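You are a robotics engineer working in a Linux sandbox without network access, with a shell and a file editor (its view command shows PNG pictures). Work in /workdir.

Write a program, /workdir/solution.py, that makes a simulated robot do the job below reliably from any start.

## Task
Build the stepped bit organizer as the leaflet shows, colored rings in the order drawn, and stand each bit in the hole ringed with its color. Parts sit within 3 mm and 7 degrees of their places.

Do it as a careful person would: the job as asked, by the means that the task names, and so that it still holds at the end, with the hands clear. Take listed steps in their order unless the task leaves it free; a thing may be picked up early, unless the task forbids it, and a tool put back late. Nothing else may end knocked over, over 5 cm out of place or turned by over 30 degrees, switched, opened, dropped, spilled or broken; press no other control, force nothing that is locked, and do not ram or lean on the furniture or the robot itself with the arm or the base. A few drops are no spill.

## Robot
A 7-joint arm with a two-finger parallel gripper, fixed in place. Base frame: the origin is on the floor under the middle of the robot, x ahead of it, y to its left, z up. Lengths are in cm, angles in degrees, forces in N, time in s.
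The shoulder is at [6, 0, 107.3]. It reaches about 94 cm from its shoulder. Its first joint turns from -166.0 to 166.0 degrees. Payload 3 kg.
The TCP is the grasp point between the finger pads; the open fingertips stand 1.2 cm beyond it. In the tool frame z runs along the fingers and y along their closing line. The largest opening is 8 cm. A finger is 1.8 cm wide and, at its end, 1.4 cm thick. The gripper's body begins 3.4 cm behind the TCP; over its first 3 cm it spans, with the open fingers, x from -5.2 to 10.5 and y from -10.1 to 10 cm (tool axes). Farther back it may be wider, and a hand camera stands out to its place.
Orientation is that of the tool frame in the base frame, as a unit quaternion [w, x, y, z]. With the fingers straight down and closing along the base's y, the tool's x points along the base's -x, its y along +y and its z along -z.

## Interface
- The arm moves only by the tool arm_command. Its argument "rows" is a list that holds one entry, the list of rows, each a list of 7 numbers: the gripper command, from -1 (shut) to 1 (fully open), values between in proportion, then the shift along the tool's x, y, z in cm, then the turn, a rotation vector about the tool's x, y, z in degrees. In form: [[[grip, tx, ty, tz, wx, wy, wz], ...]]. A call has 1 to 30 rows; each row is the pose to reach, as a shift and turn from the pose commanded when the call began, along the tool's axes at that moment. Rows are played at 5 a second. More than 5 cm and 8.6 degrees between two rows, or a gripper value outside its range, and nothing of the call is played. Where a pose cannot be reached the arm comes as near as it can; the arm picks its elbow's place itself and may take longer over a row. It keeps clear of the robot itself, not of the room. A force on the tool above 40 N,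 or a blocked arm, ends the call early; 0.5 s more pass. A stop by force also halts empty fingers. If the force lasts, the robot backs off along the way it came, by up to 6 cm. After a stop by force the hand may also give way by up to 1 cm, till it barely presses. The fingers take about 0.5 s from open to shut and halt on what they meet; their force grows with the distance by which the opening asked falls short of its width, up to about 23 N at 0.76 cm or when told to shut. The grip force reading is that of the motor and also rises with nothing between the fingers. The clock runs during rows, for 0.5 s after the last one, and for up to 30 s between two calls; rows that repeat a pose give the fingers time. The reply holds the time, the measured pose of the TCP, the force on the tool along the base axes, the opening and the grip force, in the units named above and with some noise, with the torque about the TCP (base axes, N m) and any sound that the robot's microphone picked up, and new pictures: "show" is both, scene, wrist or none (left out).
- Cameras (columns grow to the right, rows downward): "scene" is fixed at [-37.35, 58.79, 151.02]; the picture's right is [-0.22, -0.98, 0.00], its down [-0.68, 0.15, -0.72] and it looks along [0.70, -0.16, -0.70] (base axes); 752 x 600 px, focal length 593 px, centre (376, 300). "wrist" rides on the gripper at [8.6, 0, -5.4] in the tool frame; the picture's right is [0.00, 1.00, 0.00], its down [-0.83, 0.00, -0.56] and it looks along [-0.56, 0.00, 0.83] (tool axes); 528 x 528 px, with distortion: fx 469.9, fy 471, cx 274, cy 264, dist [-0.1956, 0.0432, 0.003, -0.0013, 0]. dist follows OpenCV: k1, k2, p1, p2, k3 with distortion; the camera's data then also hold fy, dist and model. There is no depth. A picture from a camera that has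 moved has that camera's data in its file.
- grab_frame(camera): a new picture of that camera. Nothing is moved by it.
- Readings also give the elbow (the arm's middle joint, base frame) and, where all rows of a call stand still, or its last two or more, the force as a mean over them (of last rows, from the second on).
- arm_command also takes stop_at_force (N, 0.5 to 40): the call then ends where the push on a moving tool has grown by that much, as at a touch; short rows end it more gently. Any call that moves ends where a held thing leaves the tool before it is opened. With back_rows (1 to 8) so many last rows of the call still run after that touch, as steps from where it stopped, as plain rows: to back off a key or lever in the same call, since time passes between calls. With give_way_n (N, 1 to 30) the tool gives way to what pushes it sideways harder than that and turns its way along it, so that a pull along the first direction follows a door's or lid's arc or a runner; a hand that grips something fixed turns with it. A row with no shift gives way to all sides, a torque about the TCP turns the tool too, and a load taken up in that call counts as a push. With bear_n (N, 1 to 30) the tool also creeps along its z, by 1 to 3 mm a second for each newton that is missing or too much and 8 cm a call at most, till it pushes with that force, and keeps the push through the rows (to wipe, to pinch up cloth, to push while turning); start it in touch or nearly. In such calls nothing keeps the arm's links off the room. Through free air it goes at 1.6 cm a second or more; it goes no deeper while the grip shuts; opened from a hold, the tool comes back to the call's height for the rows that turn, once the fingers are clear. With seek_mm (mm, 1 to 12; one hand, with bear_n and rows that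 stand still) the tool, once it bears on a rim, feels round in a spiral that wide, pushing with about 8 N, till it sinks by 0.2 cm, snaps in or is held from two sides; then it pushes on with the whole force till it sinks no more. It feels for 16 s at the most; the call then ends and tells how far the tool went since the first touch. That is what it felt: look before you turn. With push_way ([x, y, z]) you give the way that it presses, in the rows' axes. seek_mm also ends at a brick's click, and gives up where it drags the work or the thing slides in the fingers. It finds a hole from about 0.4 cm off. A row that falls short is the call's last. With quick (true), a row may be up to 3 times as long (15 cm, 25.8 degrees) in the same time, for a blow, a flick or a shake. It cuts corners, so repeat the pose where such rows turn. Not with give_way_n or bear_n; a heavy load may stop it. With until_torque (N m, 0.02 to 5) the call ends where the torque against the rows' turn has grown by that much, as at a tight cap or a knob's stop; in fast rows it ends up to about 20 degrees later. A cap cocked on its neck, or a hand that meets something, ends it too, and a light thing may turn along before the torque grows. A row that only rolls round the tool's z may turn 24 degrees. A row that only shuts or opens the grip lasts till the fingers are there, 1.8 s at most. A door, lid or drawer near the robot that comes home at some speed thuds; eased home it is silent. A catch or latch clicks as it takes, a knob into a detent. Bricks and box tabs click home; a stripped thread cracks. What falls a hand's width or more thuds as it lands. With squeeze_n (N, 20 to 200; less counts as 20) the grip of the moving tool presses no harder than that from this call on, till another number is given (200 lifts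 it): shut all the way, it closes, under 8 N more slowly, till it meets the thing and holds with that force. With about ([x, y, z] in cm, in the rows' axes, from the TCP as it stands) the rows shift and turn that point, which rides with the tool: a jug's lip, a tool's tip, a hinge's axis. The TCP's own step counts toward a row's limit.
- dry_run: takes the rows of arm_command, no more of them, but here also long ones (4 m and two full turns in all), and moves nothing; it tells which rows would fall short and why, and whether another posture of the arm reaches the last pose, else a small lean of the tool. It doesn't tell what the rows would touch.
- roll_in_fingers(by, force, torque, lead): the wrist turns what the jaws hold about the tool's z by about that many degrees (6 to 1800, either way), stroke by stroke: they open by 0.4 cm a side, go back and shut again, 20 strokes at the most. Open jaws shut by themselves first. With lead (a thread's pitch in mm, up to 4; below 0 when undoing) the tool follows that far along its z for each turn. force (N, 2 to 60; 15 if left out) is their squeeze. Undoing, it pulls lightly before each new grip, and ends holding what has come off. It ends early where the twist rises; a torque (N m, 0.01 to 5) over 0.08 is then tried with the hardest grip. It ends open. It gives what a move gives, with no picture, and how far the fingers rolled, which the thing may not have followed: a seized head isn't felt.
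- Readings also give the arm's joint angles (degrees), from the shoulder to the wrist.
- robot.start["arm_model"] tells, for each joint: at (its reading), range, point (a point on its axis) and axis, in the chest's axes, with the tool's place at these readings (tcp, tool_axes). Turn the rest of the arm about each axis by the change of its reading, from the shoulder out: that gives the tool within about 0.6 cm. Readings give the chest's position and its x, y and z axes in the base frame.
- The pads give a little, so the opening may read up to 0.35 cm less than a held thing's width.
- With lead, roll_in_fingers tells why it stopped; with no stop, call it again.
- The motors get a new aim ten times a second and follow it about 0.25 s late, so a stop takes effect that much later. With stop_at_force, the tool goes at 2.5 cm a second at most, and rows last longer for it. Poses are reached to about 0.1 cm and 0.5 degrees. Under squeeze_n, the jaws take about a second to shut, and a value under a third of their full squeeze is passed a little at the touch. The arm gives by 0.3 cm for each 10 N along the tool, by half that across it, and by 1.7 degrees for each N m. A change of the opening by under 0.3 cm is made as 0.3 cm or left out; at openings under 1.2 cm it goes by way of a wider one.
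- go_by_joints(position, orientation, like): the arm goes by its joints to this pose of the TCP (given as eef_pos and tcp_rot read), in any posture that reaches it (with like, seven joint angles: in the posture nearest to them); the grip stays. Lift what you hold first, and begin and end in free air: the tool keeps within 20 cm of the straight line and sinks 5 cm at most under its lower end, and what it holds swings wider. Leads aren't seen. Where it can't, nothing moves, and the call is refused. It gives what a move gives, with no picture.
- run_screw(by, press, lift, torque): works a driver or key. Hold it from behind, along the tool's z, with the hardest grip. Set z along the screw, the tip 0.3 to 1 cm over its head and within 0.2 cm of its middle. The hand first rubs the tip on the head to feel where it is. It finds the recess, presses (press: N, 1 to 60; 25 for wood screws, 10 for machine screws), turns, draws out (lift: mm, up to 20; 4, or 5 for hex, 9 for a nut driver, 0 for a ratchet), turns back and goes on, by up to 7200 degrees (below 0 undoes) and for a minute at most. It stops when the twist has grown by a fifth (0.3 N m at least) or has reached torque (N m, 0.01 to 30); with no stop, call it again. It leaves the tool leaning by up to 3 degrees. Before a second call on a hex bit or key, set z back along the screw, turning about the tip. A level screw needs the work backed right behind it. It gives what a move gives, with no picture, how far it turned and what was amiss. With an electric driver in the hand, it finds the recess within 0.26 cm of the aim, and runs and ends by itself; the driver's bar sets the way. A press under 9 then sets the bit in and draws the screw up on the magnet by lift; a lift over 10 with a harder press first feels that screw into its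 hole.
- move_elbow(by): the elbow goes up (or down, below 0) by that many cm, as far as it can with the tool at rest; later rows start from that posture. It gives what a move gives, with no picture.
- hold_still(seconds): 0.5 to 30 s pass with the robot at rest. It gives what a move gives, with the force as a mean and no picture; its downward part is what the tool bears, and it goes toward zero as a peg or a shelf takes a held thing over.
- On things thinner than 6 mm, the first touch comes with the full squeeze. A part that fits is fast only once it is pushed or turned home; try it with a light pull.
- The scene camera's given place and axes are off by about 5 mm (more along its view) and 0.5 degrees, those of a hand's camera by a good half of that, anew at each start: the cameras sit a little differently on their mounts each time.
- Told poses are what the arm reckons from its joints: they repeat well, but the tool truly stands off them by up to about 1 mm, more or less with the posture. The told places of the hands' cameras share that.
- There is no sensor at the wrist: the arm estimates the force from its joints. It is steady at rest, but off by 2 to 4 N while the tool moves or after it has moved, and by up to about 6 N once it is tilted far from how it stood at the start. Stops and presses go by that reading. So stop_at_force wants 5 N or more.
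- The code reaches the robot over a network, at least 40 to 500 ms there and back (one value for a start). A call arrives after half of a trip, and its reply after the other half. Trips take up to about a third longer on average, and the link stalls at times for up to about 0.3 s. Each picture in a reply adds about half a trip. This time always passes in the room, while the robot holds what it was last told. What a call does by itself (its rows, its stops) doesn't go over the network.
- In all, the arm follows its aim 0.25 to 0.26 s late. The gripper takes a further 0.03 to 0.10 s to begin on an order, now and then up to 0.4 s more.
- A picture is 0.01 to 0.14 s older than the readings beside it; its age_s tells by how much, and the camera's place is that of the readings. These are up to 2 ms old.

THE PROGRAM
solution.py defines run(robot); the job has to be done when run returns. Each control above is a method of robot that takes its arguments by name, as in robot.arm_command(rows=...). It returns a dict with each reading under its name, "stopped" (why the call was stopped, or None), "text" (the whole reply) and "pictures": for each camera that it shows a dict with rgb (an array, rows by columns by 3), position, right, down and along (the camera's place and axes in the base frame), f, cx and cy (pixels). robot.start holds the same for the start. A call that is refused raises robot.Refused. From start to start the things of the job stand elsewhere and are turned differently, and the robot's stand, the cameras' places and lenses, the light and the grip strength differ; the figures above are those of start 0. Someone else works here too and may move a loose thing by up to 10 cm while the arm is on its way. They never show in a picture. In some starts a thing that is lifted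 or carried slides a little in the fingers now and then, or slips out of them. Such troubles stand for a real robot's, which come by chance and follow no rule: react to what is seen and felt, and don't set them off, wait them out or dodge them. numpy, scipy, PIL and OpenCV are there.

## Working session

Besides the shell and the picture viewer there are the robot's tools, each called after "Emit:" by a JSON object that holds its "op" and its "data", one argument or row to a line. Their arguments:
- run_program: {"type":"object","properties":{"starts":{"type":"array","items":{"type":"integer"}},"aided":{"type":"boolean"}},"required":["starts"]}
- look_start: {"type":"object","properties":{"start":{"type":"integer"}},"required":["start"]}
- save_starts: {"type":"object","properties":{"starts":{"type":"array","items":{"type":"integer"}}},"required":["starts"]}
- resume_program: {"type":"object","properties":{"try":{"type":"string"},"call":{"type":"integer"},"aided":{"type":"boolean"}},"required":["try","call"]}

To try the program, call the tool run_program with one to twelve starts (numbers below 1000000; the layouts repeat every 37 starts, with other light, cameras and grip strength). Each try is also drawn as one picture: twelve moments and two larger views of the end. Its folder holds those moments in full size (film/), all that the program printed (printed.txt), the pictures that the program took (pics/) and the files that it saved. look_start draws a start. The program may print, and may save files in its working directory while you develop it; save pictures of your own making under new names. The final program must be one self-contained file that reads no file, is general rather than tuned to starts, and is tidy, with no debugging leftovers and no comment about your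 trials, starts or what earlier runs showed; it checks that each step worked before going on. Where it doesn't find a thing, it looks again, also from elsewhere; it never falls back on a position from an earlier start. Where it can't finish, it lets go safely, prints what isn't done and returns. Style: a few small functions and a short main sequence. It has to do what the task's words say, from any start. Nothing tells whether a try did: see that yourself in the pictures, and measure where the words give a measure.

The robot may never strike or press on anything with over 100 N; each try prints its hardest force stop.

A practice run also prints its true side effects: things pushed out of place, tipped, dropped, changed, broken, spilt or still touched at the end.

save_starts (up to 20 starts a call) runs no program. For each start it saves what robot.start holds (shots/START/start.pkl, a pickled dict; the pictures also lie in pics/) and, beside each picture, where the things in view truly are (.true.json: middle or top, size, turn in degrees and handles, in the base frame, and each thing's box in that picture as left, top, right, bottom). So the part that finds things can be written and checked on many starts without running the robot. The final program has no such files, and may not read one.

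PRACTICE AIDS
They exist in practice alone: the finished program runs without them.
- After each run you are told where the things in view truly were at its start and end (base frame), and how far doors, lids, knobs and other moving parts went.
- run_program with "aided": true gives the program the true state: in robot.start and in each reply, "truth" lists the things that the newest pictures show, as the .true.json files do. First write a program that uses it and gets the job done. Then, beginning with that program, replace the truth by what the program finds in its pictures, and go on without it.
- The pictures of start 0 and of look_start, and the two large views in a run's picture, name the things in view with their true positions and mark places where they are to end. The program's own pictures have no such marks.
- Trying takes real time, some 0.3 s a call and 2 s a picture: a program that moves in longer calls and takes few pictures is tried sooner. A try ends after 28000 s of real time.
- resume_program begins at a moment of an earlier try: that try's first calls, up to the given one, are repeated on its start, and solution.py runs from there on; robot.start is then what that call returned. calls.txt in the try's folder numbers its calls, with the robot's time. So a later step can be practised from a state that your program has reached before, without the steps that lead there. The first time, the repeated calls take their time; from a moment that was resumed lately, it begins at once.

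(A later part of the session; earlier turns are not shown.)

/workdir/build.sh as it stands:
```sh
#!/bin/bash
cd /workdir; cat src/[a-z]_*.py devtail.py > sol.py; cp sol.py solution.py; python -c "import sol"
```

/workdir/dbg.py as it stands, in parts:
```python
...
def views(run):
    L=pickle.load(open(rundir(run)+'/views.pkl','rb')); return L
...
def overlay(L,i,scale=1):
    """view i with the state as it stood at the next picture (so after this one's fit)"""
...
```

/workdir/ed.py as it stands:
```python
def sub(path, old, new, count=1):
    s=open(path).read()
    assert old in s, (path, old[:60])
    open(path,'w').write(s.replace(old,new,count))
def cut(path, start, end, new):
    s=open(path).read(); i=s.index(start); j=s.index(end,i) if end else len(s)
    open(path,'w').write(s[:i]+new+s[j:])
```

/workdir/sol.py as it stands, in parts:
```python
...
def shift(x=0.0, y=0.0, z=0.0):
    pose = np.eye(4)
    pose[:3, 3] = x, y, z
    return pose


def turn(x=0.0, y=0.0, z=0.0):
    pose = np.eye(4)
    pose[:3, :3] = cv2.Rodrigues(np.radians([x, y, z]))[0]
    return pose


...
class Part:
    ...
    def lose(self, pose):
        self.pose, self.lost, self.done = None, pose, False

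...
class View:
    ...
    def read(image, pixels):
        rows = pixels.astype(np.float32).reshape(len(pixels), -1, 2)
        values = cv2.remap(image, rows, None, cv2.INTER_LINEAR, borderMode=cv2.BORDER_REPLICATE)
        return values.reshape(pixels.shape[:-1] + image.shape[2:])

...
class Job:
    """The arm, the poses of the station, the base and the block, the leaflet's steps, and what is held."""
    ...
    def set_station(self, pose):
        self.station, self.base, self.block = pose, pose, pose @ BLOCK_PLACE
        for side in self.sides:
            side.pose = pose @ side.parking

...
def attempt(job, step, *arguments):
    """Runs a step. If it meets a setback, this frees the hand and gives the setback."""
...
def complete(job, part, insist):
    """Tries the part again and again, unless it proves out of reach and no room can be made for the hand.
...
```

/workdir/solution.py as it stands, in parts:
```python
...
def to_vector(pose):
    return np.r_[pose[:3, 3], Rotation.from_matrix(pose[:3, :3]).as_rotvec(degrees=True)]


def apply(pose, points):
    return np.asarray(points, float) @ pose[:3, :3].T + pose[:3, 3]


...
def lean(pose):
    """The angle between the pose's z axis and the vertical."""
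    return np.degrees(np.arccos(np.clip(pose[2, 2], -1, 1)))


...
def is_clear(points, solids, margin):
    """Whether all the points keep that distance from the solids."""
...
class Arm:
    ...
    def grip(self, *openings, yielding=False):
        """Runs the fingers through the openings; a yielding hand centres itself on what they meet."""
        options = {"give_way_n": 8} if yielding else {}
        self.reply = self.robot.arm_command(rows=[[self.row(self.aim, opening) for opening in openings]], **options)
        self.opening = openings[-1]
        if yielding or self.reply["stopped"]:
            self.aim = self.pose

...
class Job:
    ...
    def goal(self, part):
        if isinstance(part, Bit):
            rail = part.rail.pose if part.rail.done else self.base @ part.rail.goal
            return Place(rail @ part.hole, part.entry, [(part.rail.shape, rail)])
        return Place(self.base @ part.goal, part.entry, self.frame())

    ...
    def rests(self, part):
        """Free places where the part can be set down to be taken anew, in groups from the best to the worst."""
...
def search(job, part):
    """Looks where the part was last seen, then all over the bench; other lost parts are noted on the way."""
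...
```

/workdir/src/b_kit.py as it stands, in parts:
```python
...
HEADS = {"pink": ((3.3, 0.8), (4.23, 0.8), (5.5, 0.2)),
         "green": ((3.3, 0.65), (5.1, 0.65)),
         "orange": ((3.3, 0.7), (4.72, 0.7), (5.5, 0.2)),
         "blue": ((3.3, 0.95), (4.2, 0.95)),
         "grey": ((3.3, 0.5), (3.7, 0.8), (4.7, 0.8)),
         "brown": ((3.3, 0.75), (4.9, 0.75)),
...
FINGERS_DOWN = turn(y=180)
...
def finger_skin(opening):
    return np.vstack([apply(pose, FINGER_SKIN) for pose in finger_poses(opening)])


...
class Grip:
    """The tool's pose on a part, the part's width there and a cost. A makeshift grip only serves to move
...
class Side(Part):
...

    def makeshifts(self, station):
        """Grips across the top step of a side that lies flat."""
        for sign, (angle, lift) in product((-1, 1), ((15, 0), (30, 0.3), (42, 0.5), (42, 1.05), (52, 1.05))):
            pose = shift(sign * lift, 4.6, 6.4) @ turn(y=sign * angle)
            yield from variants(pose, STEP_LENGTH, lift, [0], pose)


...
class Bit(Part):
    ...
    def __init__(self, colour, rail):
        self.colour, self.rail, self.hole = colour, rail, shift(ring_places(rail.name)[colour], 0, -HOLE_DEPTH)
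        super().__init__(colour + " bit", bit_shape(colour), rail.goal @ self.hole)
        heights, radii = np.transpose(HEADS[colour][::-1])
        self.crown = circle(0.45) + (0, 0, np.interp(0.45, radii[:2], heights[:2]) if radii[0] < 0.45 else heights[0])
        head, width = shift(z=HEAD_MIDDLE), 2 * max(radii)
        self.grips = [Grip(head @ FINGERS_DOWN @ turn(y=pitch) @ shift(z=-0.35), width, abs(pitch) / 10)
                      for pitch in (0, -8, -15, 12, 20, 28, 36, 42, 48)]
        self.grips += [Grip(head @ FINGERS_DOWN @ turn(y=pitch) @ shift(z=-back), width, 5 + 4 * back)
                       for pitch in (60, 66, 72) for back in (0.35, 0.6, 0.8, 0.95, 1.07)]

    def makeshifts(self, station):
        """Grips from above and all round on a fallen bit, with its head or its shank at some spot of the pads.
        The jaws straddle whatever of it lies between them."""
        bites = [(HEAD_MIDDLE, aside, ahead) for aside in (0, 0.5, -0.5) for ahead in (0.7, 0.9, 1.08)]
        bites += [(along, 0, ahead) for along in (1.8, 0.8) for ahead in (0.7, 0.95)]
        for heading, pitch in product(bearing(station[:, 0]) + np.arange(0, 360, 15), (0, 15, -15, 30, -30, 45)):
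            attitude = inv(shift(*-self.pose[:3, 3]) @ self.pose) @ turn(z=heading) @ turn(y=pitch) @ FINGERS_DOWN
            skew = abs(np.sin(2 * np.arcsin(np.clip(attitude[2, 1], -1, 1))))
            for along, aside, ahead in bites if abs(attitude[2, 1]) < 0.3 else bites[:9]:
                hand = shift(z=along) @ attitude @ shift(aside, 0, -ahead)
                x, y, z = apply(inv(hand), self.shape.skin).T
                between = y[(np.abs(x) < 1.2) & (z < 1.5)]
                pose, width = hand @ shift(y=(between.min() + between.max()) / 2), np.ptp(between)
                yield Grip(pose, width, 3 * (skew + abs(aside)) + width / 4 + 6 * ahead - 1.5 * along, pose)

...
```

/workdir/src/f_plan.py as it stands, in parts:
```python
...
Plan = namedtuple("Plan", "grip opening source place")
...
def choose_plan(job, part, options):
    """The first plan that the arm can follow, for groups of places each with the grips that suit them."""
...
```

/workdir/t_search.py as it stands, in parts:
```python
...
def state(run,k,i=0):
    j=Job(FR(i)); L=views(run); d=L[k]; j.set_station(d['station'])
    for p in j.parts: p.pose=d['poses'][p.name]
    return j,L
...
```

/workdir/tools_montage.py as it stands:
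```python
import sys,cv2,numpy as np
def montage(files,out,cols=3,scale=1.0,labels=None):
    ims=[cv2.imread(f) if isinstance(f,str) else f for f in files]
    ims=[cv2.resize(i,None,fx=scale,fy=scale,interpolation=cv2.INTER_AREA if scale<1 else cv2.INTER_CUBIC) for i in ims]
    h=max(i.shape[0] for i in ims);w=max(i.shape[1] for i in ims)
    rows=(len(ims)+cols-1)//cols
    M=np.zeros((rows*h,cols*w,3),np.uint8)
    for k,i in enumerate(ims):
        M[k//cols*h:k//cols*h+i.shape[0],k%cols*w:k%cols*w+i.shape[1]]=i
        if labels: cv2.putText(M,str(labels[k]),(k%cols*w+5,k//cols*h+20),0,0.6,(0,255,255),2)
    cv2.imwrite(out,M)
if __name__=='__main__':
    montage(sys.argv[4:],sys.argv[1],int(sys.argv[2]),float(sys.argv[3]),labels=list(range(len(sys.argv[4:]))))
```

View /workdir/tmp/m.png

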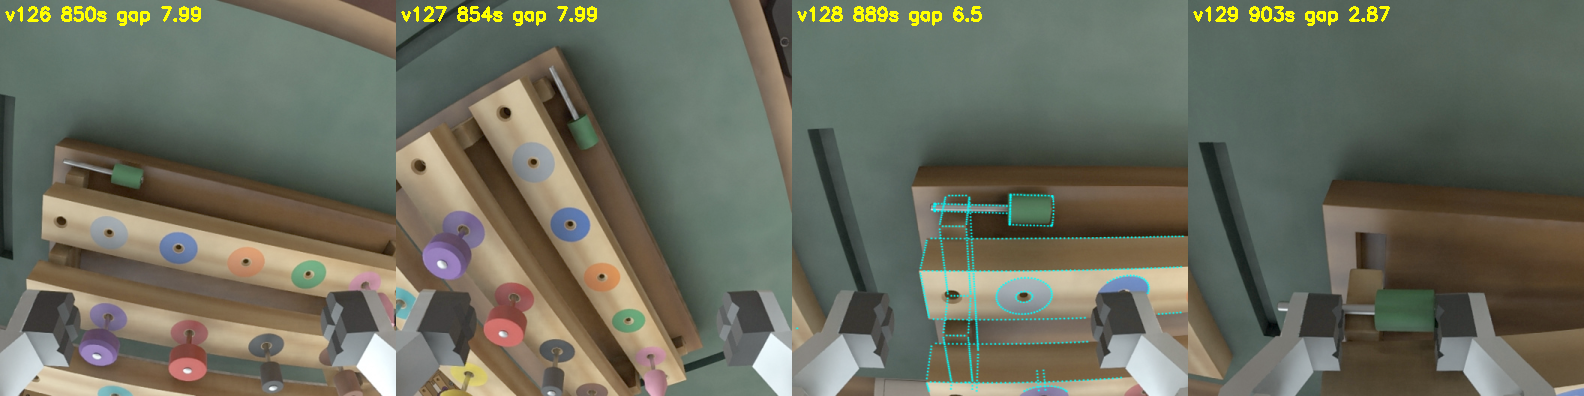

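```bash
cd /workdir && python3 - <<'E'
from ed import *
sub('src/b_kit.py','''                       for pitch in (60, 66, 72) for back in (0.35, 0.6, 0.8, 0.95, 1.07)]
''','''                       for pitch in (60, 66, 72) for back in (0.35, 0.6, 0.8, 0.95, 1.07)]
        self.grips += [Grip(head @ FINGERS_DOWN @ turn(y=pitch) @ shift(z=-back), width, 5 + 4 * back)
                       for pitch in (0, 12, 24, 36) for back in (0.8, 1.05)]
''')
sub('src/b_kit.py',"3 * (skew + abs(aside)) + width / 4 + 6 * ahead - 1.5 * along","3 * (skew + abs(aside)) + max(2 * width, 4.8) + 6 * ahead - 1.5 * along - 4.4")
E
grep -n "def plans" -B22 -A20 src/f_plan.py | sed -n 1,50p; grep -n "self.grips" -A1 src/b_kit.py
```

```text
22-        hand = pose @ spin @ hand_on_part
23-        if hand[2, 2] < -0.3 and job.arm.may_reach(hand):
24-            found.append((awkwardness(job, hand), k, pose @ spin))
25-    return sorted(found, key=lambda entry: entry[0])
26-
27-
28-def free_opening(hand, openings, obstacles, own, margin):
29-    """The first of the openings with which the hand gets to that pose without a touch, if there is one."""
30-    way = [hand @ shift(z=-back) for back in (0, 1.5, 3.5, 5.5)]
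31-    for opening in openings:
32-        if all(is_clear(apply(pose, finger_skin(opening)), obstacles, margin) for pose in way):
33-            return opening if all(is_clear(apply(pose, BODY_SKIN), obstacles + own, 0.35) for pose in way) else None
34-
35-
36-def berths(job, part, grip, places):
37-    """The places in which the part can be put with that grip, each in the part's best spin first."""
38-    obstacles = job.obstacles(part.shape)
39-    for _, k, pose in stances(job, grip.settled, [place.pose for place in places], part.spins):
40-        if free_opening(pose @ grip.settled, [grip.width + 0.7], obstacles, [], 0.1):
41-            yield places[k]._replace(pose=pose)
42-
43-
44:def plans(job, part, places, grips):
45-    """Ways to take the part and put it in one of the places, the cheapest first."""
46-    obstacles, poses, ranked = job.obstacles(part.shape), [place.pose for place in places], []
47-    for grip in grips:
48-        if sources := stances(job, grip.pose, [part.pose], part.spins[:1] if grip.is_makeshift else part.spins):
49-            if targets := [(0,)] if grip.is_makeshift else stances(job, grip.pose, poses, part.spins):
50-                ranked.append((grip.cost + sources[0][0] + targets[0][0], grip, sources))
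51-    for spares, margin in (((1.4, 0.8), 0.14), ((0.8, 0.4, 0.2), 0.05)):
52-        for _, grip, sources in sorted(ranked, key=lambda entry: entry[0]):
53-            for _, _, pose in sources:
54-                openings = np.add(grip.width, spares)
55-                if opening := free_opening(pose @ grip.pose, openings, obstacles, part.shape.at(pose), margin):
56-                    for place in islice(berths(job, part, grip, places), 1):
57-                        yield Plan(grip, opening, pose, place)
58-                    break
59-
60-
61-def choose_plan(job, part, options):
62-    """The first plan that the arm can follow, for groups of places each with the grips that suit them."""
63-    for places, grips in options:
64-        for plan in islice(plans(job, part, places, grips), 10):
226:        self.grips = [Grip(head @ FINGERS_DOWN @ turn(y=pitch) @ shift(z=-0.35), width, abs(pitch) / 10)
227-                      for pitch in (0, -8, -15, 12, 20, 28, 36, 42, 48)]
228:        self.grips += [Grip(head @ FINGERS_DOWN @ turn(y=pitch) @ shift(z=-back), width, 5 + 4 * back)
229-                       for pitch in (60, 66, 72) for back in (0.35, 0.6, 0.8, 0.95, 1.07)]
230:        self.grips += [Grip(head @ FINGERS_DOWN @ turn(y=pitch) @ shift(z=-back), width, 5 + 4 * back)
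231-                       for pitch in (0, 12, 24, 36) for back in (0.8, 1.05)]
```

```bash
cd /workdir && python3 - <<'E'
from ed import *
cut('src/b_kit.py','''        self.grips += [Grip(head @ FINGERS_DOWN @ turn(y=pitch) @ shift(z=-back), width, 5 + 4 * back)''','''
    def makeshifts(self, station):
        """Grips from above and all round on a fallen bit''','''        cramped = [*product((60, 66, 72), (0.35, 0.6, 0.8, 0.95, 1.07)), *product((0, 12, 24, 36), (0.8, 1.05))]
        self.grips += [Grip(head @ FINGERS_DOWN @ turn(y=pitch) @ shift(z=-back), width, 5 + 4 * back)
                       for pitch, back in cramped]
''')
sub('src/b_kit.py',"max(2 * width, 4.8) + 6 * ahead - 1.5 * along - 4.4","2 * max(width, 2.4) + 6 * ahead - 1.5 * along")
sub('src/f_plan.py','''def berths(job''','''def shuts_freely(hand, width, obstacles):
    """Whether the jaws would catch nothing else if they lost the part."""
    return all(is_clear(apply(hand, finger_skin(opening)), obstacles, 0) for opening in np.arange(0, width, 2))


def berths(job''')
sub('src/f_plan.py','''                    for place in islice(berths(job, part, grip, places), 1):
                        yield Plan(grip, opening, pose, place)
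''','''                    if not grip.is_makeshift or shuts_freely(pose @ grip.pose, grip.width, obstacles):
                        for place in islice(berths(job, part, grip, places), 1):
                            yield Plan(grip, opening, pose, place)
''')
E
./build.sh; cp tmp/solution_039.py solution.py
cat > t_gap.py <<'E'
from t_search import *
sol.note=lambda *a:None
for s,name,k in ((41,'white bit',49),(45,'white bit',54),(40,'green bit',128)):
    j,L=state(f'runs/041_start{s}',k,s%37)
    for p in j.sides+j.rails: p.done=True
    b=[p for p in j.bits if p.name==name][0]; t=time.time()
    m=[] if lean(b.pose)<5 else list(b.makeshifts(j.station))
    try:
        p=choose_plan(j,b,[(pl,b.grips if pl[0].entry else b.grips+m) for pl in [[j.goal(b)],*j.rests(b)] if pl])
        print(s,'lean',lean(b.pose),to_vector(inv(j.station)@p.source@p.grip.pose),p.opening,p.grip.width,p.grip.cost,p.grip.is_makeshift,to_vector(inv(j.station)@p.place.pose),time.time()-t)
    except Blocked as e: print(s,e,lean(b.pose))
E
python3 t_gap.py; export OMP_NUM_THREADS=1 OPENBLAS_NUM_THREADS=1; timeout 560 python3 t_fallen.py 200
python3 - <<'E'
import glob,re,collections
c=collections.Counter()
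for f in sorted(glob.glob('/workdir/runs/0[2-4]*/notes.txt')):
    seen=set()
    for l in open(f):
        m=re.search(r'take (\w+ bit) \[[^\]]*\] ([\d.]+) ([-\d.]+)',l)
        if m and m.group(1) not in seen:
            seen.add(m.group(1))
            import sol
            w=2*max(r for z,r in sol.HEADS[m.group(1).split()[0]]); c[(round(float(m.group(2))-w,1),float(m.group(3))>=5)]+=1
print(c)
E
```

```text
41 lean 4.269826406515258 [   7.875    1.899    7.175 -122.678 -124.163   -8.733] 2.8 2.0 9.2 False [-6.395  4.601  6.401  0.004  0.003 90.118] 0.33870387077331543
45 no grip reaches it 6.384095126000739
40 lean 86.72192096041522 [  10.198   -7.842    1.785 -127.277  127.277    0.   ] 6.5355816386221175 5.135581638622117 11.738956022039913 True [-24.792  -4.725  -1.25   23.513 -87.752  23.513] 0.9781904220581055
gap old {'head': 56, 'long': 19, 'plain': 21, 'none': 4}
gap new {'shank': 4, 'head': 64, 'long': 10, 'plain': 21, 'none': 1}
block old {'long': 6, 'plain': 33, 'head': 11}
block new {'shank': 1, 'plain': 33, 'head': 16}
front old {'head': 24, 'long': 17, 'plain': 9}
front new {'head': 33, 'long': 7, 'plain': 9, 'shank': 1}
('gap', 'orange', [15.2, 5.9], np.float64(-1.2), 253, 90, [('none', 6.0), ('none', 6.0)])
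Counter({(1.4, False): 762, (0.8, False): 16, (1.4, True): 9, (0.2, True): 1})
```

```bash
cd /workdir && python3 - <<'E'
from ed import *
cut('src/b_kit.py','''        cramped = [''','''
    def makeshifts(self, station):
        """Grips from above and all round on a fallen bit''','''        cramped = [*product((60, 66, 72), [0], (0.35, 0.6, 0.8, 0.95, 1.07)),
                   *product((0, 12, 24), (0, 0.3, -0.3), (0.8, 1.0))]
        self.grips += [Grip(head @ FINGERS_DOWN @ turn(y=pitch) @ shift(aside, 0, -back), width, 5 + 4 * back)
                       for pitch, aside, back in cramped]
''')
sub('src/f_plan.py','def shuts_freely(hand, width, obstacles):','def shuts_freely(hand, width, obstacles, margin):')
sub('src/f_plan.py','finger_skin(opening)), obstacles, 0) for opening in np.arange(0, width, 2))','finger_skin(opening)), obstacles, margin) for opening in np.arange(0, width, 2))')
sub('src/f_plan.py','grip.width, obstacles):\n','grip.width, obstacles, margin):\n')
E
./build.sh; cp tmp/solution_039.py solution.py; python3 t_gap.py; awk 'length>120' src/*.py; grep -n "dropped\|SETBACK install white" runs/041_start45/notes.txt | cut -c1-100; grep -n "SETBACK install white" runs/041_start41/notes.txt | cut -c1-100; tail -1 runs/041_start45/calls.txt; tail -1 runs/041_start41/calls.txt
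```

```text
41 lean 4.269826406515258 [   7.879    1.609    7.085 -122.678 -124.163   -8.733] 3.4 2.0 9.0 False [-6.395  4.601  6.401  0.004  0.003 90.118] 0.26345062255859375
45 lean 6.384095126000739 [   6.966    1.652    7.126 -123.458 -125.206   -5.958] 3.4 2.0 9.0 False [-6.408  4.638  6.4   -0.    -0.002 89.988] 0.3510580062866211
40 lean 86.72192096041522 [  10.198   -7.842    1.785 -127.277  127.277    0.   ] 6.5355816386221175 5.135581638622117 11.738956022039913 True [-24.792  -4.725  -1.25   23.513 -87.752  23.513] 1.1555228233337402
95:267s v45 SETBACK install white bit dropped on purpose [   0.77    3.49   14.05  127.14 -126.69   
99:298s v53 SETBACK install white bit no grip reaches it [  4.53   2.11  14.97 175.81 -30.09  12.21]
124:369s v64 SETBACK install white bit no grip reaches it [   6.49    4.74   15.66  126.45 -126.9   
130:397s v68 SETBACK install brown bit dropped on purpose [  18.1     3.43   13.97 -126.96  127.07  
203:680s v109 SETBACK install green bit dropped on purpose [  10.28   -7.13    8.83  126.8  -127.25 
252:881s v140 SETBACK install grey bit dropped on purpose [  13.54   -4.82    9.    126.96 -127.41  
290:1059s v161 SETBACK install white bit no grip reaches it [  5.54  -7.4   29.55 158.01 -80.07   8.
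291:1073s v162 SETBACK install white bit no grip reaches it [  5.54  -7.4   29.56 158.01 -80.07   8.
90:230s v40 SETBACK install white bit dropped on purpose [   0.82    3.41   14.11  127.23 -126.79   
94:261s v48 SETBACK install white bit no grip reaches it [  4.2    2.66  14.59 176.88 -24.01  12.3 ]
119:350s v59 SETBACK install white bit no grip reaches it [   6.34    4.65   16.03 -126.97  127.32  
289:1085s v161 SETBACK install white bit no grip reaches it [  6.51  -6.47  29.13 160.5  -75.2    8.
290:1090s v162 SETBACK install white bit no grip reaches it [  6.51  -6.47  29.13 160.5  -75.2    8.
563 1084.6 s arm_command
562 1094.4 s arm_command
```

```bash
cd /workdir && cat > mkresume.py <<'E'
"""solution.py = dev build + a hook that goes on from view k of a dev run, with the state as it stood there."""
from dbg import *
run,k,name=sys.argv[1],int(sys.argv[2]),sys.argv[3]; L=views('runs/'+run); d=L[k]
poses={n:None if p is None else p.round(4).tolist() for n,p in d['poses'].items()}
h=f'''

# ===== test hook: goes on from a moment of an earlier try =====
def _run(robot):
    job = Job(robot)
    job.set_station(np.array({d['station'].tolist()})); job.arm.mount = np.array({d['mount'].tolist()})
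    poses = {poses}
    for p in job.parts:
        p.pose = None if poses[p.name] is None else np.array(poses[p.name])
        p.done = p.pose is not None and norm((p.pose - job.base @ p.goal)[:3, 3]) < 0.8
    bit = [p for p in job.parts if p.name == "{name}"][0]; bit.lose(bit.pose)
    attempt(job, survey_base)
    complete(job, bit, True)
    attempt(job, withdraw)
    print(bit.name, bit.done)
'''
open('solution.py','w').write(open('sol.py').read()+h); print(d['t'])
E
python3 mkresume.py 041_start45 54 "white bit"; awk '$2>290 && $2<306' runs/041_start45/calls.txt
```

```text
317.1
172 290.1 s arm_command
173 290.2 s dry_run
174 292.9 s arm_command
175 293.9 s arm_command
176 294.0 s dry_run
177 296.8 s arm_command
178 297.8 s arm_command
```

Emit:
{"op": "resume_program", "data": {
  "try": "041_start45",
  "call": 178,
  "aided": true
}}

```text
start 45: the program ran to its end; ended at 364 s after 35 calls; force stops 0; side effects: none; picture: runs/042_start45/film.png
truly, at the start (base frame, cm): stepped side middle [34.0, 55.9, 78.6], turned -45.0 degrees; stepped side middle [60.2, 29.8, 78.6], turned -45.0 degrees; pink cone stone middle [70.0, 23.4, 78.7], turned -45.0 degrees; green barrel stone middle [65.8, 12.1, 78.5], turned -45.0 degrees; orange bullet stone middle [70.4, 30.8, 78.7], turned -45.0 degrees; blue wheel stone middle [58.7, 19.1, 78.1], turned -45.0 degrees; grey cup stone middle [69.7, 16.0, 78.3], turned -45.0 degrees; five hole rail middle [28.1, 72.3, 76.5], turned 45.0 degrees; brown coarse drum middle [73.9, 27.3, 78.4], turned -45.0 degrees; black fine drum middle [62.6, 23.0, 78.3], turned -45.0 degrees; red flap sander middle [73.5, 19.8, 78.1], turned -45.0 degrees; purple abrasive buff middle [62.2, 15.6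, 78.2], turned -45.0 degrees; four hole rail middle [16.6, 72.6, 75.0], turned -134.0 degrees; white felt bob middle [66.5, 26.9, 78.3], turned -45.0 degrees; yellow cotton mop middle [77.4, 23.7, 78.2], turned -45.0 degrees; teal rubber point middle [66.1, 19.5, 78.8], turned -45.0 degrees
truly, at the end (base frame, cm): stepped side middle [40.8, 53.4, 80.4], turned -45.0 degrees; stepped side middle [57.6, 36.5, 80.4], turned -45.0 degrees; pink cone stone middle [70.0, 23.4, 78.7], turned -45.0 degrees; green barrel stone middle [65.8, 12.1, 78.5], turned -45.0 degrees; blue wheel stone middle [58.7, 19.1, 78.1], turned -45.0 degrees; grey cup stone middle [69.6, 16.0, 78.3], turned -45.0 degrees; five hole rail middle [46.0, 41.7, 79.6], turned -45.0 degrees; black fine drum middle [62.6, 23.0, 78.3], turned -45.0 degrees; purple abrasive buff middle [62.2, 15.6, 78.2], turned -45.0 degrees; four hole rail middle [49.2, 44.9, 82.0], turned -45.0 degrees; white felt bob middle [48.0, 52.8, 86.1], turned 158.0 degrees; teal rubber point middle [66.1, 19.5, 78.8], turned -45.0 degrees; three hole rail middle [52.5, 48.2, 84.4], turned -45.0 degrees; organizer base middle [49.2, 45.0, 76.4], turned -45.0 degrees; bit organizer leaflet middle [65.6, 61.4, 87.3], turned -45.0 degrees; green work board middle [47.1, 42.9, 75.7], turned -45.0 degrees
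white bit True
```

```bash
cd /workdir && ./build.sh; (cat sol.py; sed 's/MODE/full/; s/COUNT/4/' sab.py) > solution.py; python3 -c "import ast;ast.parse(open('/workdir/solution.py').read())"
```

```text
(no output)
```

Emit:
{"op": "run_program", "data": {
  "starts": [48,49,50,51,52,53,54,55],
  "aided": true
}}

```text
start 48: the program ran to its end; ended at 1310 s after 651 calls; force stops 0; side effects: none; picture: runs/043_start48/film.png
truly, at the start (base frame, cm): stepped side middle [44.6, 59.5, 78.6], turned -45.0 degrees; stepped side middle [70.8, 33.3, 78.6], turned -45.0 degrees; pink cone stone middle [80.6, 26.9, 78.7], turned -45.0 degrees; green barrel stone middle [76.4, 15.6, 78.5], turned -45.0 degrees; orange bullet stone middle [81.0, 34.3, 78.7], turned -45.0 degrees; blue wheel stone middle [69.3, 22.7, 78.1], turned -45.0 degrees; grey cup stone middle [80.3, 19.5, 78.3], turned -45.0 degrees; five hole rail middle [36.1, 68.0, 76.5], turned 45.0 degrees; brown coarse drum middle [84.5, 30.8, 78.4], turned -45.0 degrees; black fine drum middle [73.2, 26.6, 78.3], turned -45.0 degrees; red flap sander middle [84.2, 23.4, 78.1], turned -45.0 degrees; purple abrasive buff middle [72.8, 19.1, 78.2], turned -45.0 degrees; four hole rail middle [27.3, 72.1, 76.5], turned -121.0 degrees; white felt bob middle [77.1, 30.4, 78.3], turned -45.0 degrees; yellow cotton mop middle [88.0, 27.3, 78.2], turned -45.0 degrees; teal rubber point middle [76.7, 23.0, 78.8], turned -45.0 degrees
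truly, at the end (base frame, cm): stepped side middle [51.4, 57.0, 80.4], turned -45.0 degrees; stepped side middle [68.2, 40.0, 80.4], turned -45.0 degrees; pink cone stone middle [50.3, 51.5, 81.8], turned -45.0 degrees; green barrel stone middle [53.4, 48.4, 81.6], turned -45.0 degrees; orange bullet stone middle [56.5, 45.3, 81.8], turned -175.0 degrees; blue wheel stone middle [59.6, 42.1, 81.1], turned 129.0 degrees; grey cup stone middle [62.7, 38.9, 81.4], turned -49.0 degrees; five hole rail middle [56.5, 45.3, 79.6], turned -45.0 degrees; brown coarse drum middle [54.3, 54.0, 83.9], turned -30.0 degrees; black fine drum middle [58.0, 50.3, 83.8], turned -45.0 degrees; red flap sander middle [61.7, 46.6, 83.6], turned -30.0 degrees; purple abrasive buff middle [65.3, 43.0, 83.7], turned -123.0 degrees; four hole rail middle [59.8, 48.5, 82.0], turned -45.0 degrees; white felt bob middle [58.6, 56.3, 86.1], turned -45.0 degrees; yellow cotton mop middle [63.1, 51.8, 86.0], turned -90.0 degrees; teal rubber point middle [67.6, 47.1, 86.7], turned -46.0 degrees
install purple bit: dropped on purpose
install orange bit: dropped on purpose
install blue bit: dropped on purpose
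install blue bit: the arm fell short
install grey bit: dropped on purpose
The organizer is built and filled.

start 49: the program ran to its end; ended at 1576 s after 757 calls; force stops 0; side effects: none; picture: runs/043_start49/film.png
truly, at the start (base frame, cm): stepped side middle [34.0, 55.9, 78.6], turned -45.0 degrees; stepped side middle [60.2, 29.8, 78.6], turned -45.0 degrees; pink cone stone middle [70.0, 23.4, 78.7], turned -45.0 degrees; green barrel stone middle [65.8, 12.1, 78.5], turned -45.0 degrees; orange bullet stone middle [70.4, 30.8, 78.7], turned -45.0 degrees; blue wheel stone middle [58.7, 19.1, 78.1], turned -45.0 degrees; grey cup stone middle [69.7, 16.0, 78.3], turned -45.0 degrees; five hole rail middle [25.5, 64.4, 76.5], turned 45.0 degrees; brown coarse drum middle [73.9, 27.3, 78.4], turned -45.0 degrees; black fine drum middle [62.6, 23.0, 78.3], turned -45.0 degrees; red flap sander middle [73.5, 19.8, 78.1], turned -45.0 degrees; purple abrasive buff middle [62.2, 15.6, 78.2], turned -45.0 degrees; four hole rail middle [16.9, 73.5, 75.9], turned 30.0 degrees; white felt bob middle [66.5, 26.9, 78.3], turned -45.0 degrees; yellow cotton mop middle [77.4, 23.7, 78.2], turned -45.0 degrees; teal rubber point middle [66.1, 19.5, 78.8], turned -45.0 degrees
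truly, at the end (base frame, cm): stepped side middle [40.8, 53.4, 80.4], turned -45.0 degrees; stepped side middle [57.6, 36.6, 80.4], turned -45.0 degrees; pink cone stone middle [39.7, 48.0, 81.8], turned -46.0 degrees; green barrel stone middle [42.7, 44.8, 81.6], turned -45.0 degrees; orange bullet stone middle [46.0, 41.6, 81.8], turned -45.0 degrees; blue wheel stone middle [49.0, 38.6, 81.1], turned 89.0 degrees; grey cup stone middle [52.1, 35.5, 81.4], turned -45.0 degrees; five hole rail middle [45.9, 41.7, 79.6], turned -45.0 degrees; brown coarse drum middle [43.7, 50.5, 83.9], turned -45.0 degrees; black fine drum middle [47.4, 46.8, 83.8], turned -45.0 degrees; red flap sander middle [51.0, 43.1, 83.6], turned -45.0 degrees; purple abrasive buff middle [54.7, 39.5, 83.7], turned -33.0 degrees; four hole rail middle [49.2, 45.0, 82.0], turned -45.0 degrees; white felt bob middle [47.9, 52.8, 86.1], turned -118.0 degrees; yellow cotton mop middle [52.4, 48.3, 86.0], turned 55.0 degrees; teal rubber point middle [56.9, 43.6, 86.7], turned -45.0 degrees
install four hole rail: it is not where it was
install white bit: dropped on purpose
install yellow bit: dropped on purpose
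install purple bit: dropped on purpose
install blue bit: dropped on purpose
install blue bit: it is not found
install blue bit: it is not found
The organizer is built and filled.

start 50: the program ran to its end; ended at 1400 s after 606 calls; force stops 0; side effects: none; picture: runs/043_start50/film.png
truly, at the start (base frame, cm): stepped side middle [41.1, 55.9, 78.6], turned -45.0 degrees; stepped side middle [67.2, 29.8, 78.6], turned -45.0 degrees; pink cone stone middle [77.1, 23.4, 78.7], turned -45.0 degrees; green barrel stone middle [72.8, 12.1, 78.5], turned -45.0 degrees; orange bullet stone middle [77.4, 30.8, 78.7], turned -45.0 degrees; blue wheel stone middle [65.8, 19.1, 78.1], turned -45.0 degrees; grey cup stone middle [76.7, 16.0, 78.3], turned -45.0 degrees; five hole rail middle [32.6, 64.4, 76.5], turned 45.0 degrees; brown coarse drum middle [81.0, 27.3, 78.4], turned -45.0 degrees; black fine drum middle [69.6, 23.0, 78.3], turned -45.0 degrees; red flap sander middle [80.6, 19.9, 78.1], turned -45.0 degrees; purple abrasive buff middle [69.3, 15.6, 78.2], turned -45.0 degrees; four hole rail middle [28.6, 78.4, 75.0], turned -130.0 degrees; white felt bob middle [73.5, 26.9, 78.3], turned -45.0 degrees; yellow cotton mop middle [84.5, 23.7, 78.2], turned -45.0 degrees; teal rubber point middle [73.2, 19.5, 78.8], turned -45.0 degrees
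truly, at the end (base frame, cm): stepped side middle [47.9, 53.5, 80.4], turned -45.0 degrees; stepped side middle [64.7, 36.6, 80.4], turned -45.0 degrees; pink cone stone middle [46.8, 48.1, 81.8], turned -45.0 degrees; green barrel stone middle [49.9, 44.9, 81.6], turned 166.0 degrees; orange bullet stone middle [53.0, 41.8, 81.8], turned -45.0 degrees; blue wheel stone middle [56.2, 38.7, 81.1], turned -45.0 degrees; grey cup stone middle [59.3, 35.5, 81.4], turned 111.0 degrees; five hole rail middle [53.0, 41.8, 79.6], turned -45.0 degrees; brown coarse drum middle [50.8, 50.6, 83.9], turned -45.0 degrees; black fine drum middle [54.5, 46.9, 83.8], turned -45.0 degrees; red flap sander middle [58.2, 43.2, 83.6], turned -46.0 degrees; purple abrasive buff middle [61.9, 39.5, 83.7], turned -33.0 degrees; four hole rail middle [56.3, 45.0, 82.0], turned -45.0 degrees; white felt bob middle [55.1, 52.8, 86.1], turned -45.0 degrees; yellow cotton mop middle [59.5, 48.4, 86.0], turned -30.0 degrees; teal rubber point middle [64.1, 43.8, 86.7], turned -48.0 degrees
install teal bit: dropped on purpose
install purple bit: dropped on purpose
install green bit: dropped on purpose
install grey bit: dropped on purpose
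The organizer is built and filled.

start 51: the program ran to its end; ended at 1061 s after 538 calls; force stops 0; side effects: none; picture: runs/043_start51/film.png
truly, at the start (base frame, cm): stepped side middle [37.5, 66.5, 78.6], turned -45.0 degrees; stepped side middle [63.7, 40.4, 78.6], turned -45.0 degrees; pink cone stone middle [73.5, 34.0, 78.7], turned -45.0 degrees; green barrel stone middle [69.3, 22.7, 78.5], turned -45.0 degrees; orange bullet stone middle [73.9, 41.4, 78.7], turned -45.0 degrees; blue wheel stone middle [62.2, 29.7, 78.1], turned -45.0 degrees; grey cup stone middle [73.2, 26.6, 78.3], turned -45.0 degrees; five hole rail middle [29.1, 75.0, 76.5], turned 45.0 degrees; brown coarse drum middle [77.4, 37.9, 78.4], turned -45.0 degrees; black fine drum middle [66.1, 33.6, 78.3], turned -45.0 degrees; red flap sander middle [77.1, 30.5, 78.1], turned -45.0 degrees; purple abrasive buff middle [65.8, 26.2, 78.2], turned -45.0 degrees; four hole rail middle [20.6, 84.5, 75.0], turned 45.0 degrees; white felt bob middle [70.0, 37.5, 78.3], turned -45.0 degrees; yellow cotton mop middle [81.0, 34.4, 78.2], turned -45.0 degrees; teal rubber point middle [69.6, 30.1, 78.8], turned -45.0 degrees
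truly, at the end (base frame, cm): stepped side middle [44.3, 64.0, 80.4], turned -45.0 degrees; stepped side middle [61.1, 47.2, 80.4], turned -45.0 degrees; pink cone stone middle [43.2, 58.5, 81.8], turned -45.0 degrees; green barrel stone middle [46.3, 55.3, 81.6], turned -45.0 degrees; orange bullet stone middle [49.5, 52.2, 81.8], turned -45.0 degrees; blue wheel stone middle [52.5, 49.2, 81.1], turned -46.0 degrees; grey cup stone middle [55.7, 46.1, 81.4], turned -45.0 degrees; five hole rail middle [49.4, 52.3, 79.6], turned -45.0 degrees; brown coarse drum middle [47.1, 61.0, 83.9], turned -45.0 degrees; black fine drum middle [50.8, 57.4, 83.8], turned -34.0 degrees; red flap sander middle [54.5, 53.8, 83.6], turned -45.0 degrees; purple abrasive buff middle [58.2, 50.1, 83.7], turned -105.0 degrees; four hole rail middle [52.7, 55.6, 82.0], turned -45.0 degrees; white felt bob middle [51.4, 63.3, 86.1], turned -45.0 degrees; yellow cotton mop middle [55.9, 58.8, 86.0], turned -16.0 degrees; teal rubber point middle [60.5, 54.3, 86.7], turned -45.0 degrees
install yellow bit: dropped on purpose
install black bit: dropped on purpose
install purple bit: dropped on purpose
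install blue bit: dropped on purpose
The organizer is built and filled.

start 52: the program ran to its end; ended at 1900 s after 719 calls; force stops 0; side effects: none; picture: runs/043_start52/film.png
truly, at the start (base frame, cm): stepped side middle [34.0, 55.9, 78.6], turned -45.0 degrees; stepped side middle [60.2, 29.8, 78.6], turned -45.0 degrees; pink cone stone middle [70.0, 23.4, 78.7], turned -45.0 degrees; green barrel stone middle [65.8, 12.1, 78.5], turned -45.0 degrees; orange bullet stone middle [70.4, 30.8, 78.7], turned -45.0 degrees; blue wheel stone middle [58.7, 19.1, 78.1], turned -45.0 degrees; grey cup stone middle [69.7, 16.0, 78.3], turned -45.0 degrees; five hole rail middle [27.2, 64.7, 76.5], turned 42.0 degrees; brown coarse drum middle [73.9, 27.3, 78.4], turned -45.0 degrees; black fine drum middle [62.6, 23.0, 78.3], turned -45.0 degrees; red flap sander middle [73.5, 19.8, 78.1], turned -45.0 degrees; purple abrasive buff middle [62.2, 15.6, 78.2], turned -45.0 degrees; four hole rail middle [21.4, 77.4, 76.1], turned 18.0 degrees; white felt bob middle [66.5, 26.9, 78.3], turned -45.0 degrees; yellow cotton mop middle [77.4, 23.7, 78.2], turned -45.0 degrees; teal rubber point middle [66.1, 19.5, 78.8], turned -45.0 degrees
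truly, at the end (base frame, cm): stepped side middle [40.8, 53.4, 80.4], turned -45.0 degrees; stepped side middle [57.7, 36.6, 80.4], turned -45.0 degrees; pink cone stone middle [39.8, 47.9, 81.8], turned -41.0 degrees; green barrel stone middle [42.9, 44.8, 81.6], turned -45.0 degrees; orange bullet stone middle [46.0, 41.7, 81.8], turned -45.0 degrees; blue wheel stone middle [49.1, 38.6, 81.1], turned -45.0 degrees; grey cup stone middle [52.2, 35.5, 81.4], turned -46.0 degrees; five hole rail middle [46.0, 41.7, 79.6], turned -45.0 degrees; brown coarse drum middle [43.7, 50.5, 83.9], turned -45.0 degrees; black fine drum middle [47.4, 46.8, 83.8], turned 42.0 degrees; red flap sander middle [51.0, 43.2, 83.6], turned -179.0 degrees; purple abrasive buff middle [54.8, 39.4, 83.7], turned 59.0 degrees; four hole rail middle [49.2, 45.0, 82.0], turned -45.0 degrees; white felt bob middle [47.9, 52.8, 86.1], turned -138.0 degrees; yellow cotton mop middle [52.5, 48.2, 86.0], turned -45.0 degrees; teal rubber point middle [57.0, 43.6, 86.7], turned -45.0 degrees
install white bit: dropped on purpose
install white bit: it is not found
install black bit: dropped on purpose
install black bit: it is not found
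install red bit: dropped on purpose
install purple bit: dropped on purpose
The organizer is built and filled.

start 53: the program ran to its end; ended at 1740 s after 671 calls; force stops 0; side effects: none; picture: runs/043_start53/film.png
truly, at the start (base frame, cm): stepped side middle [37.5, 59.5, 78.6], turned -45.0 degrees; stepped side middle [63.7, 33.3, 78.6], turned -45.0 degrees; pink cone stone middle [73.5, 26.9, 78.7], turned -45.0 degrees; green barrel stone middle [69.3, 15.6, 78.5], turned -45.0 degrees; orange bullet stone middle [73.9, 34.3, 78.7], turned -45.0 degrees; blue wheel stone middle [62.2, 22.7, 78.1], turned -45.0 degrees; grey cup stone middle [73.2, 19.5, 78.3], turned -45.0 degrees; five hole rail middle [30.5, 67.3, 76.5], turned -136.0 degrees; brown coarse drum middle [77.4, 30.8, 78.4], turned -45.0 degrees; black fine drum middle [66.1, 26.6, 78.3], turned -45.0 degrees; red flap sander middle [77.1, 23.4, 78.1], turned -45.0 degrees; purple abrasive buff middle [65.8, 19.1, 78.2], turned -45.0 degrees; four hole rail middle [27.7, 77.9, 76.5], turned 29.0 degrees; white felt bob middle [70.0, 30.4, 78.3], turned -45.0 degrees; yellow cotton mop middle [81.0, 27.3, 78.2], turned -45.0 degrees; teal rubber point middle [69.6, 23.0, 78.8], turned -45.0 degrees
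truly, at the end (base frame, cm): stepped side middle [44.1, 57.3, 80.4], turned -45.0 degrees; stepped side middle [61.0, 40.5, 80.4], turned -45.0 degrees; pink cone stone middle [43.1, 51.9, 81.8], turned -45.0 degrees; green barrel stone middle [46.1, 48.8, 81.6], turned -45.0 degrees; orange bullet stone middle [49.3, 45.7, 81.8], turned 36.0 degrees; blue wheel stone middle [52.4, 42.5, 81.1], turned -45.0 degrees; grey cup stone middle [55.5, 39.5, 81.4], turned -45.0 degrees; five hole rail middle [49.3, 45.7, 79.6], turned -45.0 degrees; brown coarse drum middle [47.1, 54.4, 83.9], turned -45.0 degrees; black fine drum middle [44.1, 27.0, 74.6], turned -142.0 degrees; red flap sander middle [54.5, 47.0, 83.6], turned -146.0 degrees; purple abrasive buff middle [58.1, 43.4, 83.7], turned -45.0 degrees; four hole rail middle [52.6, 48.9, 82.0], turned -45.0 degrees; white felt bob middle [51.3, 56.7, 86.1], turned -46.0 degrees; yellow cotton mop middle [55.8, 52.1, 86.0], turned -45.0 degrees; teal rubber point middle [60.3, 47.7, 86.7], turned -57.0 degrees
install teal bit: dropped on purpose
install teal bit: the fingers have missed it
install black bit: dropped on purpose
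install black bit: the fingers have missed it
install black bit: no grip reaches it
install red bit: dropped on purpose
install black bit: no grip reaches it
make_room black bit: no bit can be moved out of its way
install orange bit: dropped on purpose
install black bit: no grip reaches it
install black bit: no grip reaches it
make_room black bit: no bit can be moved out of its way
Not done: black bit

start 54: the program ran to its end; ended at 1597 s after 862 calls; force stops 0; side effects: none; picture: runs/043_start54/film.png
truly, at the start (base frame, cm): stepped side middle [48.2, 48.9, 78.6], turned -45.0 degrees; stepped side middle [74.3, 22.7, 78.6], turned -45.0 degrees; pink cone stone middle [84.1, 16.3, 78.7], turned -45.0 degrees; green barrel stone middle [79.9, 5.0, 78.5], turned -45.0 degrees; orange bullet stone middle [84.5, 23.7, 78.7], turned -45.0 degrees; blue wheel stone middle [72.8, 12.1, 78.1], turned -45.0 degrees; grey cup stone middle [83.8, 8.9, 78.3], turned -45.0 degrees; five hole rail middle [45.7, 65.3, 76.5], turned -139.0 degrees; brown coarse drum middle [88.0, 20.2, 78.4], turned -45.0 degrees; black fine drum middle [76.7, 16.0, 78.3], turned -45.0 degrees; red flap sander middle [87.7, 12.8, 78.1], turned -45.0 degrees; purple abrasive buff middle [76.4, 8.5, 78.2], turned -45.0 degrees; four hole rail middle [36.4, 71.3, 76.0], turned 62.0 degrees; white felt bob middle [80.6, 19.8, 78.3], turned -45.0 degrees; yellow cotton mop middle [91.6, 16.7, 78.2], turned -45.0 degrees; teal rubber point middle [80.2, 12.4, 78.8], turned -45.0 degrees
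truly, at the end (base frame, cm): stepped side middle [55.0, 46.3, 80.4], turned -45.0 degrees; stepped side middle [71.8, 29.5, 80.4], turned -45.0 degrees; pink cone stone middle [53.9, 40.8, 81.8], turned -45.0 degrees; green barrel stone middle [57.1, 37.7, 81.6], turned -45.0 degrees; orange bullet stone middle [60.1, 34.6, 81.8], turned -31.0 degrees; blue wheel stone middle [63.3, 31.5, 81.1], turned 3.0 degrees; grey cup stone middle [66.4, 28.4, 81.4], turned 45.0 degrees; five hole rail middle [60.2, 34.7, 79.6], turned -45.0 degrees; brown coarse drum middle [57.9, 43.5, 83.9], turned -92.0 degrees; black fine drum middle [61.5, 39.8, 83.8], turned -45.0 degrees; red flap sander middle [65.2, 36.1, 83.6], turned -30.0 degrees; purple abrasive buff middle [68.9, 32.4, 83.7], turned -156.0 degrees; four hole rail middle [63.4, 37.9, 82.0], turned -45.0 degrees; white felt bob middle [62.1, 45.7, 86.1], turned -45.0 degrees; yellow cotton mop middle [106.9, 7.9, 74.8], turned -158.0 degrees; teal rubber point middle [71.2, 36.7, 86.7], turned -45.0 degrees
install yellow bit: dropped on purpose
install yellow bit: it is not found
install yellow bit: it is not found
install purple bit: dropped on purpose
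install pink bit: no grip reaches it
install blue bit: dropped on purpose
install grey bit: dropped on purpose
install pink bit: no grip reaches it
make_room pink bit: no bit can be moved out of its way
install yellow bit: it is not found
install yellow bit: it is not found
Not done: yellow bit

start 55: the program ran to its end; ended at 1204 s after 594 calls; force stops 0; side effects: none; picture: runs/043_start55/film.png
truly, at the start (base frame, cm): stepped side middle [37.5, 52.4, 78.6], turned -45.0 degrees; stepped side middle [63.7, 26.2, 78.6], turned -45.0 degrees; pink cone stone middle [73.5, 19.8, 78.7], turned -45.0 degrees; green barrel stone middle [69.3, 8.5, 78.5], turned -45.0 degrees; orange bullet stone middle [73.9, 27.3, 78.7], turned -45.0 degrees; blue wheel stone middle [62.2, 15.6, 78.1], turned -45.0 degrees; grey cup stone middle [73.2, 12.4, 78.3], turned -45.0 degrees; five hole rail middle [29.1, 60.9, 76.5], turned 45.0 degrees; brown coarse drum middle [77.4, 23.7, 78.4], turned -45.0 degrees; black fine drum middle [66.1, 19.5, 78.3], turned -45.0 degrees; red flap sander middle [77.1, 16.3, 78.1], turned -45.0 degrees; purple abrasive buff middle [65.8, 12.1, 78.2], turned -45.0 degrees; four hole rail middle [24.5, 70.6, 76.4], turned -117.0 degrees; white felt bob middle [70.0, 23.4, 78.3], turned -45.0 degrees; yellow cotton mop middle [81.0, 20.2, 78.2], turned -45.0 degrees; teal rubber point middle [69.6, 15.9, 78.8], turned -45.0 degrees
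truly, at the end (base frame, cm): stepped side middle [44.0, 50.2, 80.4], turned -46.0 degrees; stepped side middle [60.6, 33.1, 80.4], turned -46.0 degrees; pink cone stone middle [43.0, 44.7, 81.8], turned -46.0 degrees; green barrel stone middle [45.9, 41.6, 81.6], turned -46.0 degrees; orange bullet stone middle [49.0, 38.4, 81.8], turned -46.0 degrees; blue wheel stone middle [52.1, 35.3, 81.1], turned -46.0 degrees; grey cup stone middle [55.2, 32.1, 81.4], turned -69.0 degrees; five hole rail middle [49.0, 38.4, 79.6], turned -46.0 degrees; brown coarse drum middle [46.9, 47.2, 83.9], turned 49.0 degrees; black fine drum middle [50.5, 43.5, 83.8], turned -46.0 degrees; red flap sander middle [54.1, 39.7, 83.6], turned -17.0 degrees; purple abrasive buff middle [57.7, 36.0, 83.7], turned 127.0 degrees; four hole rail middle [52.3, 41.6, 82.0], turned -46.0 degrees; white felt bob middle [51.2, 49.4, 86.1], turned -46.0 degrees; yellow cotton mop middle [55.6, 44.8, 86.0], turned -46.0 degrees; teal rubber point middle [60.0, 40.3, 86.7], turned -46.0 degrees
install brown bit: dropped on purpose
install red bit: dropped on purpose
install purple bit: dropped on purpose
install grey bit: dropped on purpose
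The organizer is built and filled.
```

```bash
cd /workdir && grep -h -B4 -A3 "have missed" runs/043_start53/notes.txt | cut -c1-175; grep "locate black" runs/043_start53/notes.txt | cut -c1-100; grep -h -A1 "take .* bit" runs/043_*/notes.txt | grep -B1 "GRIP" | grep -v "^--" | paste - - | sed -E 's/.*take ([a-z]+) bit \[[^]]*\] ([0-9.]+) ([-0-9.]+) .* ([0-9.]+)$/\1 \2 \3 \4/' | awk '$3>2.9' | tr '\n' ';'; python3 - <<'E'
from dbg import *
run='runs/043_start53'; L=views(run)
ks=[int(l.split()[1][1:]) for l in open(run+'/notes.txt') if 'have missed' in l]
idx=[i for k in ks for i in (k-1,k,k+1)]
kk=[int(l.split()[1][1:]) for l in open(run+'/notes.txt') if 'locate black' in l and 'None' not in l]
idx+= [kk[-1]-1,kk[-1]]
montage([overlay(L,i) for i in idx],'/workdir/tmp/m.png',4,0.72,labels=[f"v{i} {L[i]['t']:.0f}s" for i in idx])
E
```

```text
476s v64 locate teal bit 0.49 [-29.21  -3.61  -1.15  96.9  -47.87  94.72]
504s v65 inspect teal bit 0.50 [-0.03 -0.02 -0.04  0.04  0.44 -0.  ]
504s v65 take teal bit [ -26.68   -6.9    -0.22 -152.16   75.39   25.56] 2.70 9.28 [   6.35    4.64    6.4     0.     -0.   -104.9 ] J [ 51  35  16 117 -18  11  -2] sag 5.05
511s v65 GRIP None [ 0.01 -0.    0.01  0.    0.    0.  ] [0.3, 1.6, -0.7] 0.00
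511s v65 SETBACK install teal bit the fingers have missed it [ -26.68   -6.94   -0.25 -151.77   75.47   25.59] J [ 55  44  13 111 -20   8  -1] sag 4.79
526s v68 track [-0.01 -0.01  0.01 -0.    0.   -0.  ] 0.84
538s v70 track [ 0.01 -0.01 -0.    0.    0.   -0.  ] 0.79
555s v73 locate teal bit 0.42 None
--
864s v103 locate black bit 0.50 [  -6.     -2.02   12.19  -25.98 -143.32  -31.7 ]
900s v104 inspect black bit 0.26 [ 0.13 -0.05  0.06 -0.19 -0.09 -0.  ]
900s v104 take black bit [ -7.06  -1.26  12.26 151.2  -40.79  62.76] 2.05 10.44 [-24.96  -4.82  -1.25  34.52 -83.34  11.77] J [ 64  72   4  26 -34 116 -45] sag 0.74
912s v104 GRIP None [-0.    0.01 -0.02  0.03  0.03 -0.08] [-0.8, 1.9, -1.4] 0.00
912s v104 SETBACK install black bit the fingers have missed it [ -7.09  -1.24  12.26 151.31 -40.44  62.87] J [ 59  56   5  59 -33 100 -38] sag 0.50
926s v107 track [ 0.01  0.02  0.01  0.   -0.    0.01] 0.84
938s v109 track [-0.    0.02 -0.    0.   -0.    0.  ] 0.79
954s v112 locate black bit 0.54 [  -7.18    6.8     2.39 -136.44  -23.41  -90.23]
771s v97 locate black bit 0.42 None
818s v100 locate black bit 0.42 None
864s v103 locate black bit 0.50 [  -6.     -2.02   12.19  -25.98 -143.32  -31.7 ]
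954s v112 locate black bit 0.54 [  -7.18    6.8     2.39 -136.44  -23.41  -90.23]
yellow 3.80 8.20 2.26;purple 3.65 5.16 2.11;purple 3.00 7.40 2.11;orange 2.76 6.07 1.25;orange 2.80 8.80 1.25;blue 1.72 6.31 0.23;blue 3.30 8.20 1.76;blue 3.30 8.20 1.76;grey 3.05 5.03 1.52;grey 3.00 8.80 1.48;white 4.26 8.97 1.26;white 3.40 7.40 1.90;yellow 1.71 6.37 0.26;yellow 3.80 6.40 2.31;purple 1.65 6.34 0.25;purple 3.60 7.40 2.11;blue 2.79 4.83 1.91;blue 3.30 8.20 1.77;teal 3.13 6.71 1.16;teal 2.70 9.28 1.16;purple 1.73 6.31 0.21;purple 3.60 7.40 2.07;green 3.21 6.27 1.16;green 2.70 9.28 1.18;grey 1.71 6.31 0.21;grey 3.00 8.80 1.47;yellow 1.73 6.34 0.22;yellow 3.80 7.40 2.30;black 2.70 9.00 1.22;purple 3.66 3.73 2.12;purple 3.60 7.40 2.09;blue 3.30 8.20 1.76;white 2.04 10.35 0.21;white 3.40 7.40 1.85;red 3.68 5.38 2.06;red 3.60 7.40 2.06;purple 3.60 7.40 2.06;black 3.10 7.43 1.15;black 2.70 8.80 1.15;teal 2.46 7.53 1.18;teal 2.70 9.28 0.00;teal 2.70 8.80 1.18;black 2.05 10.44 0.00;red 3.12 5.29 2.13;red 3.60 7.40 2.05;orange 3.48 8.47 1.25;orange 2.31 4.02 1.25;orange 2.80 8.80 1.25;yellow 3.20 4.20 2.28;purple 1.67 7.84 0.23;purple 3.60 7.40 2.05;blue 5.68 10.49 0.80;blue 3.30 8.20 1.75;grey 1.63 6.30 0.23;grey 3.00 8.20 1.48;brown 4.09 8.00 2.00;brown 2.90 8.80 1.40;red 3.60 5.56 2.08;red 3.60 7.40 2.08;purple 3.07 5.47 2.13;purple 3.60 7.40 2.11;grey 2.93 3.29 1.51;grey 3.00 8.80 1.48;
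```

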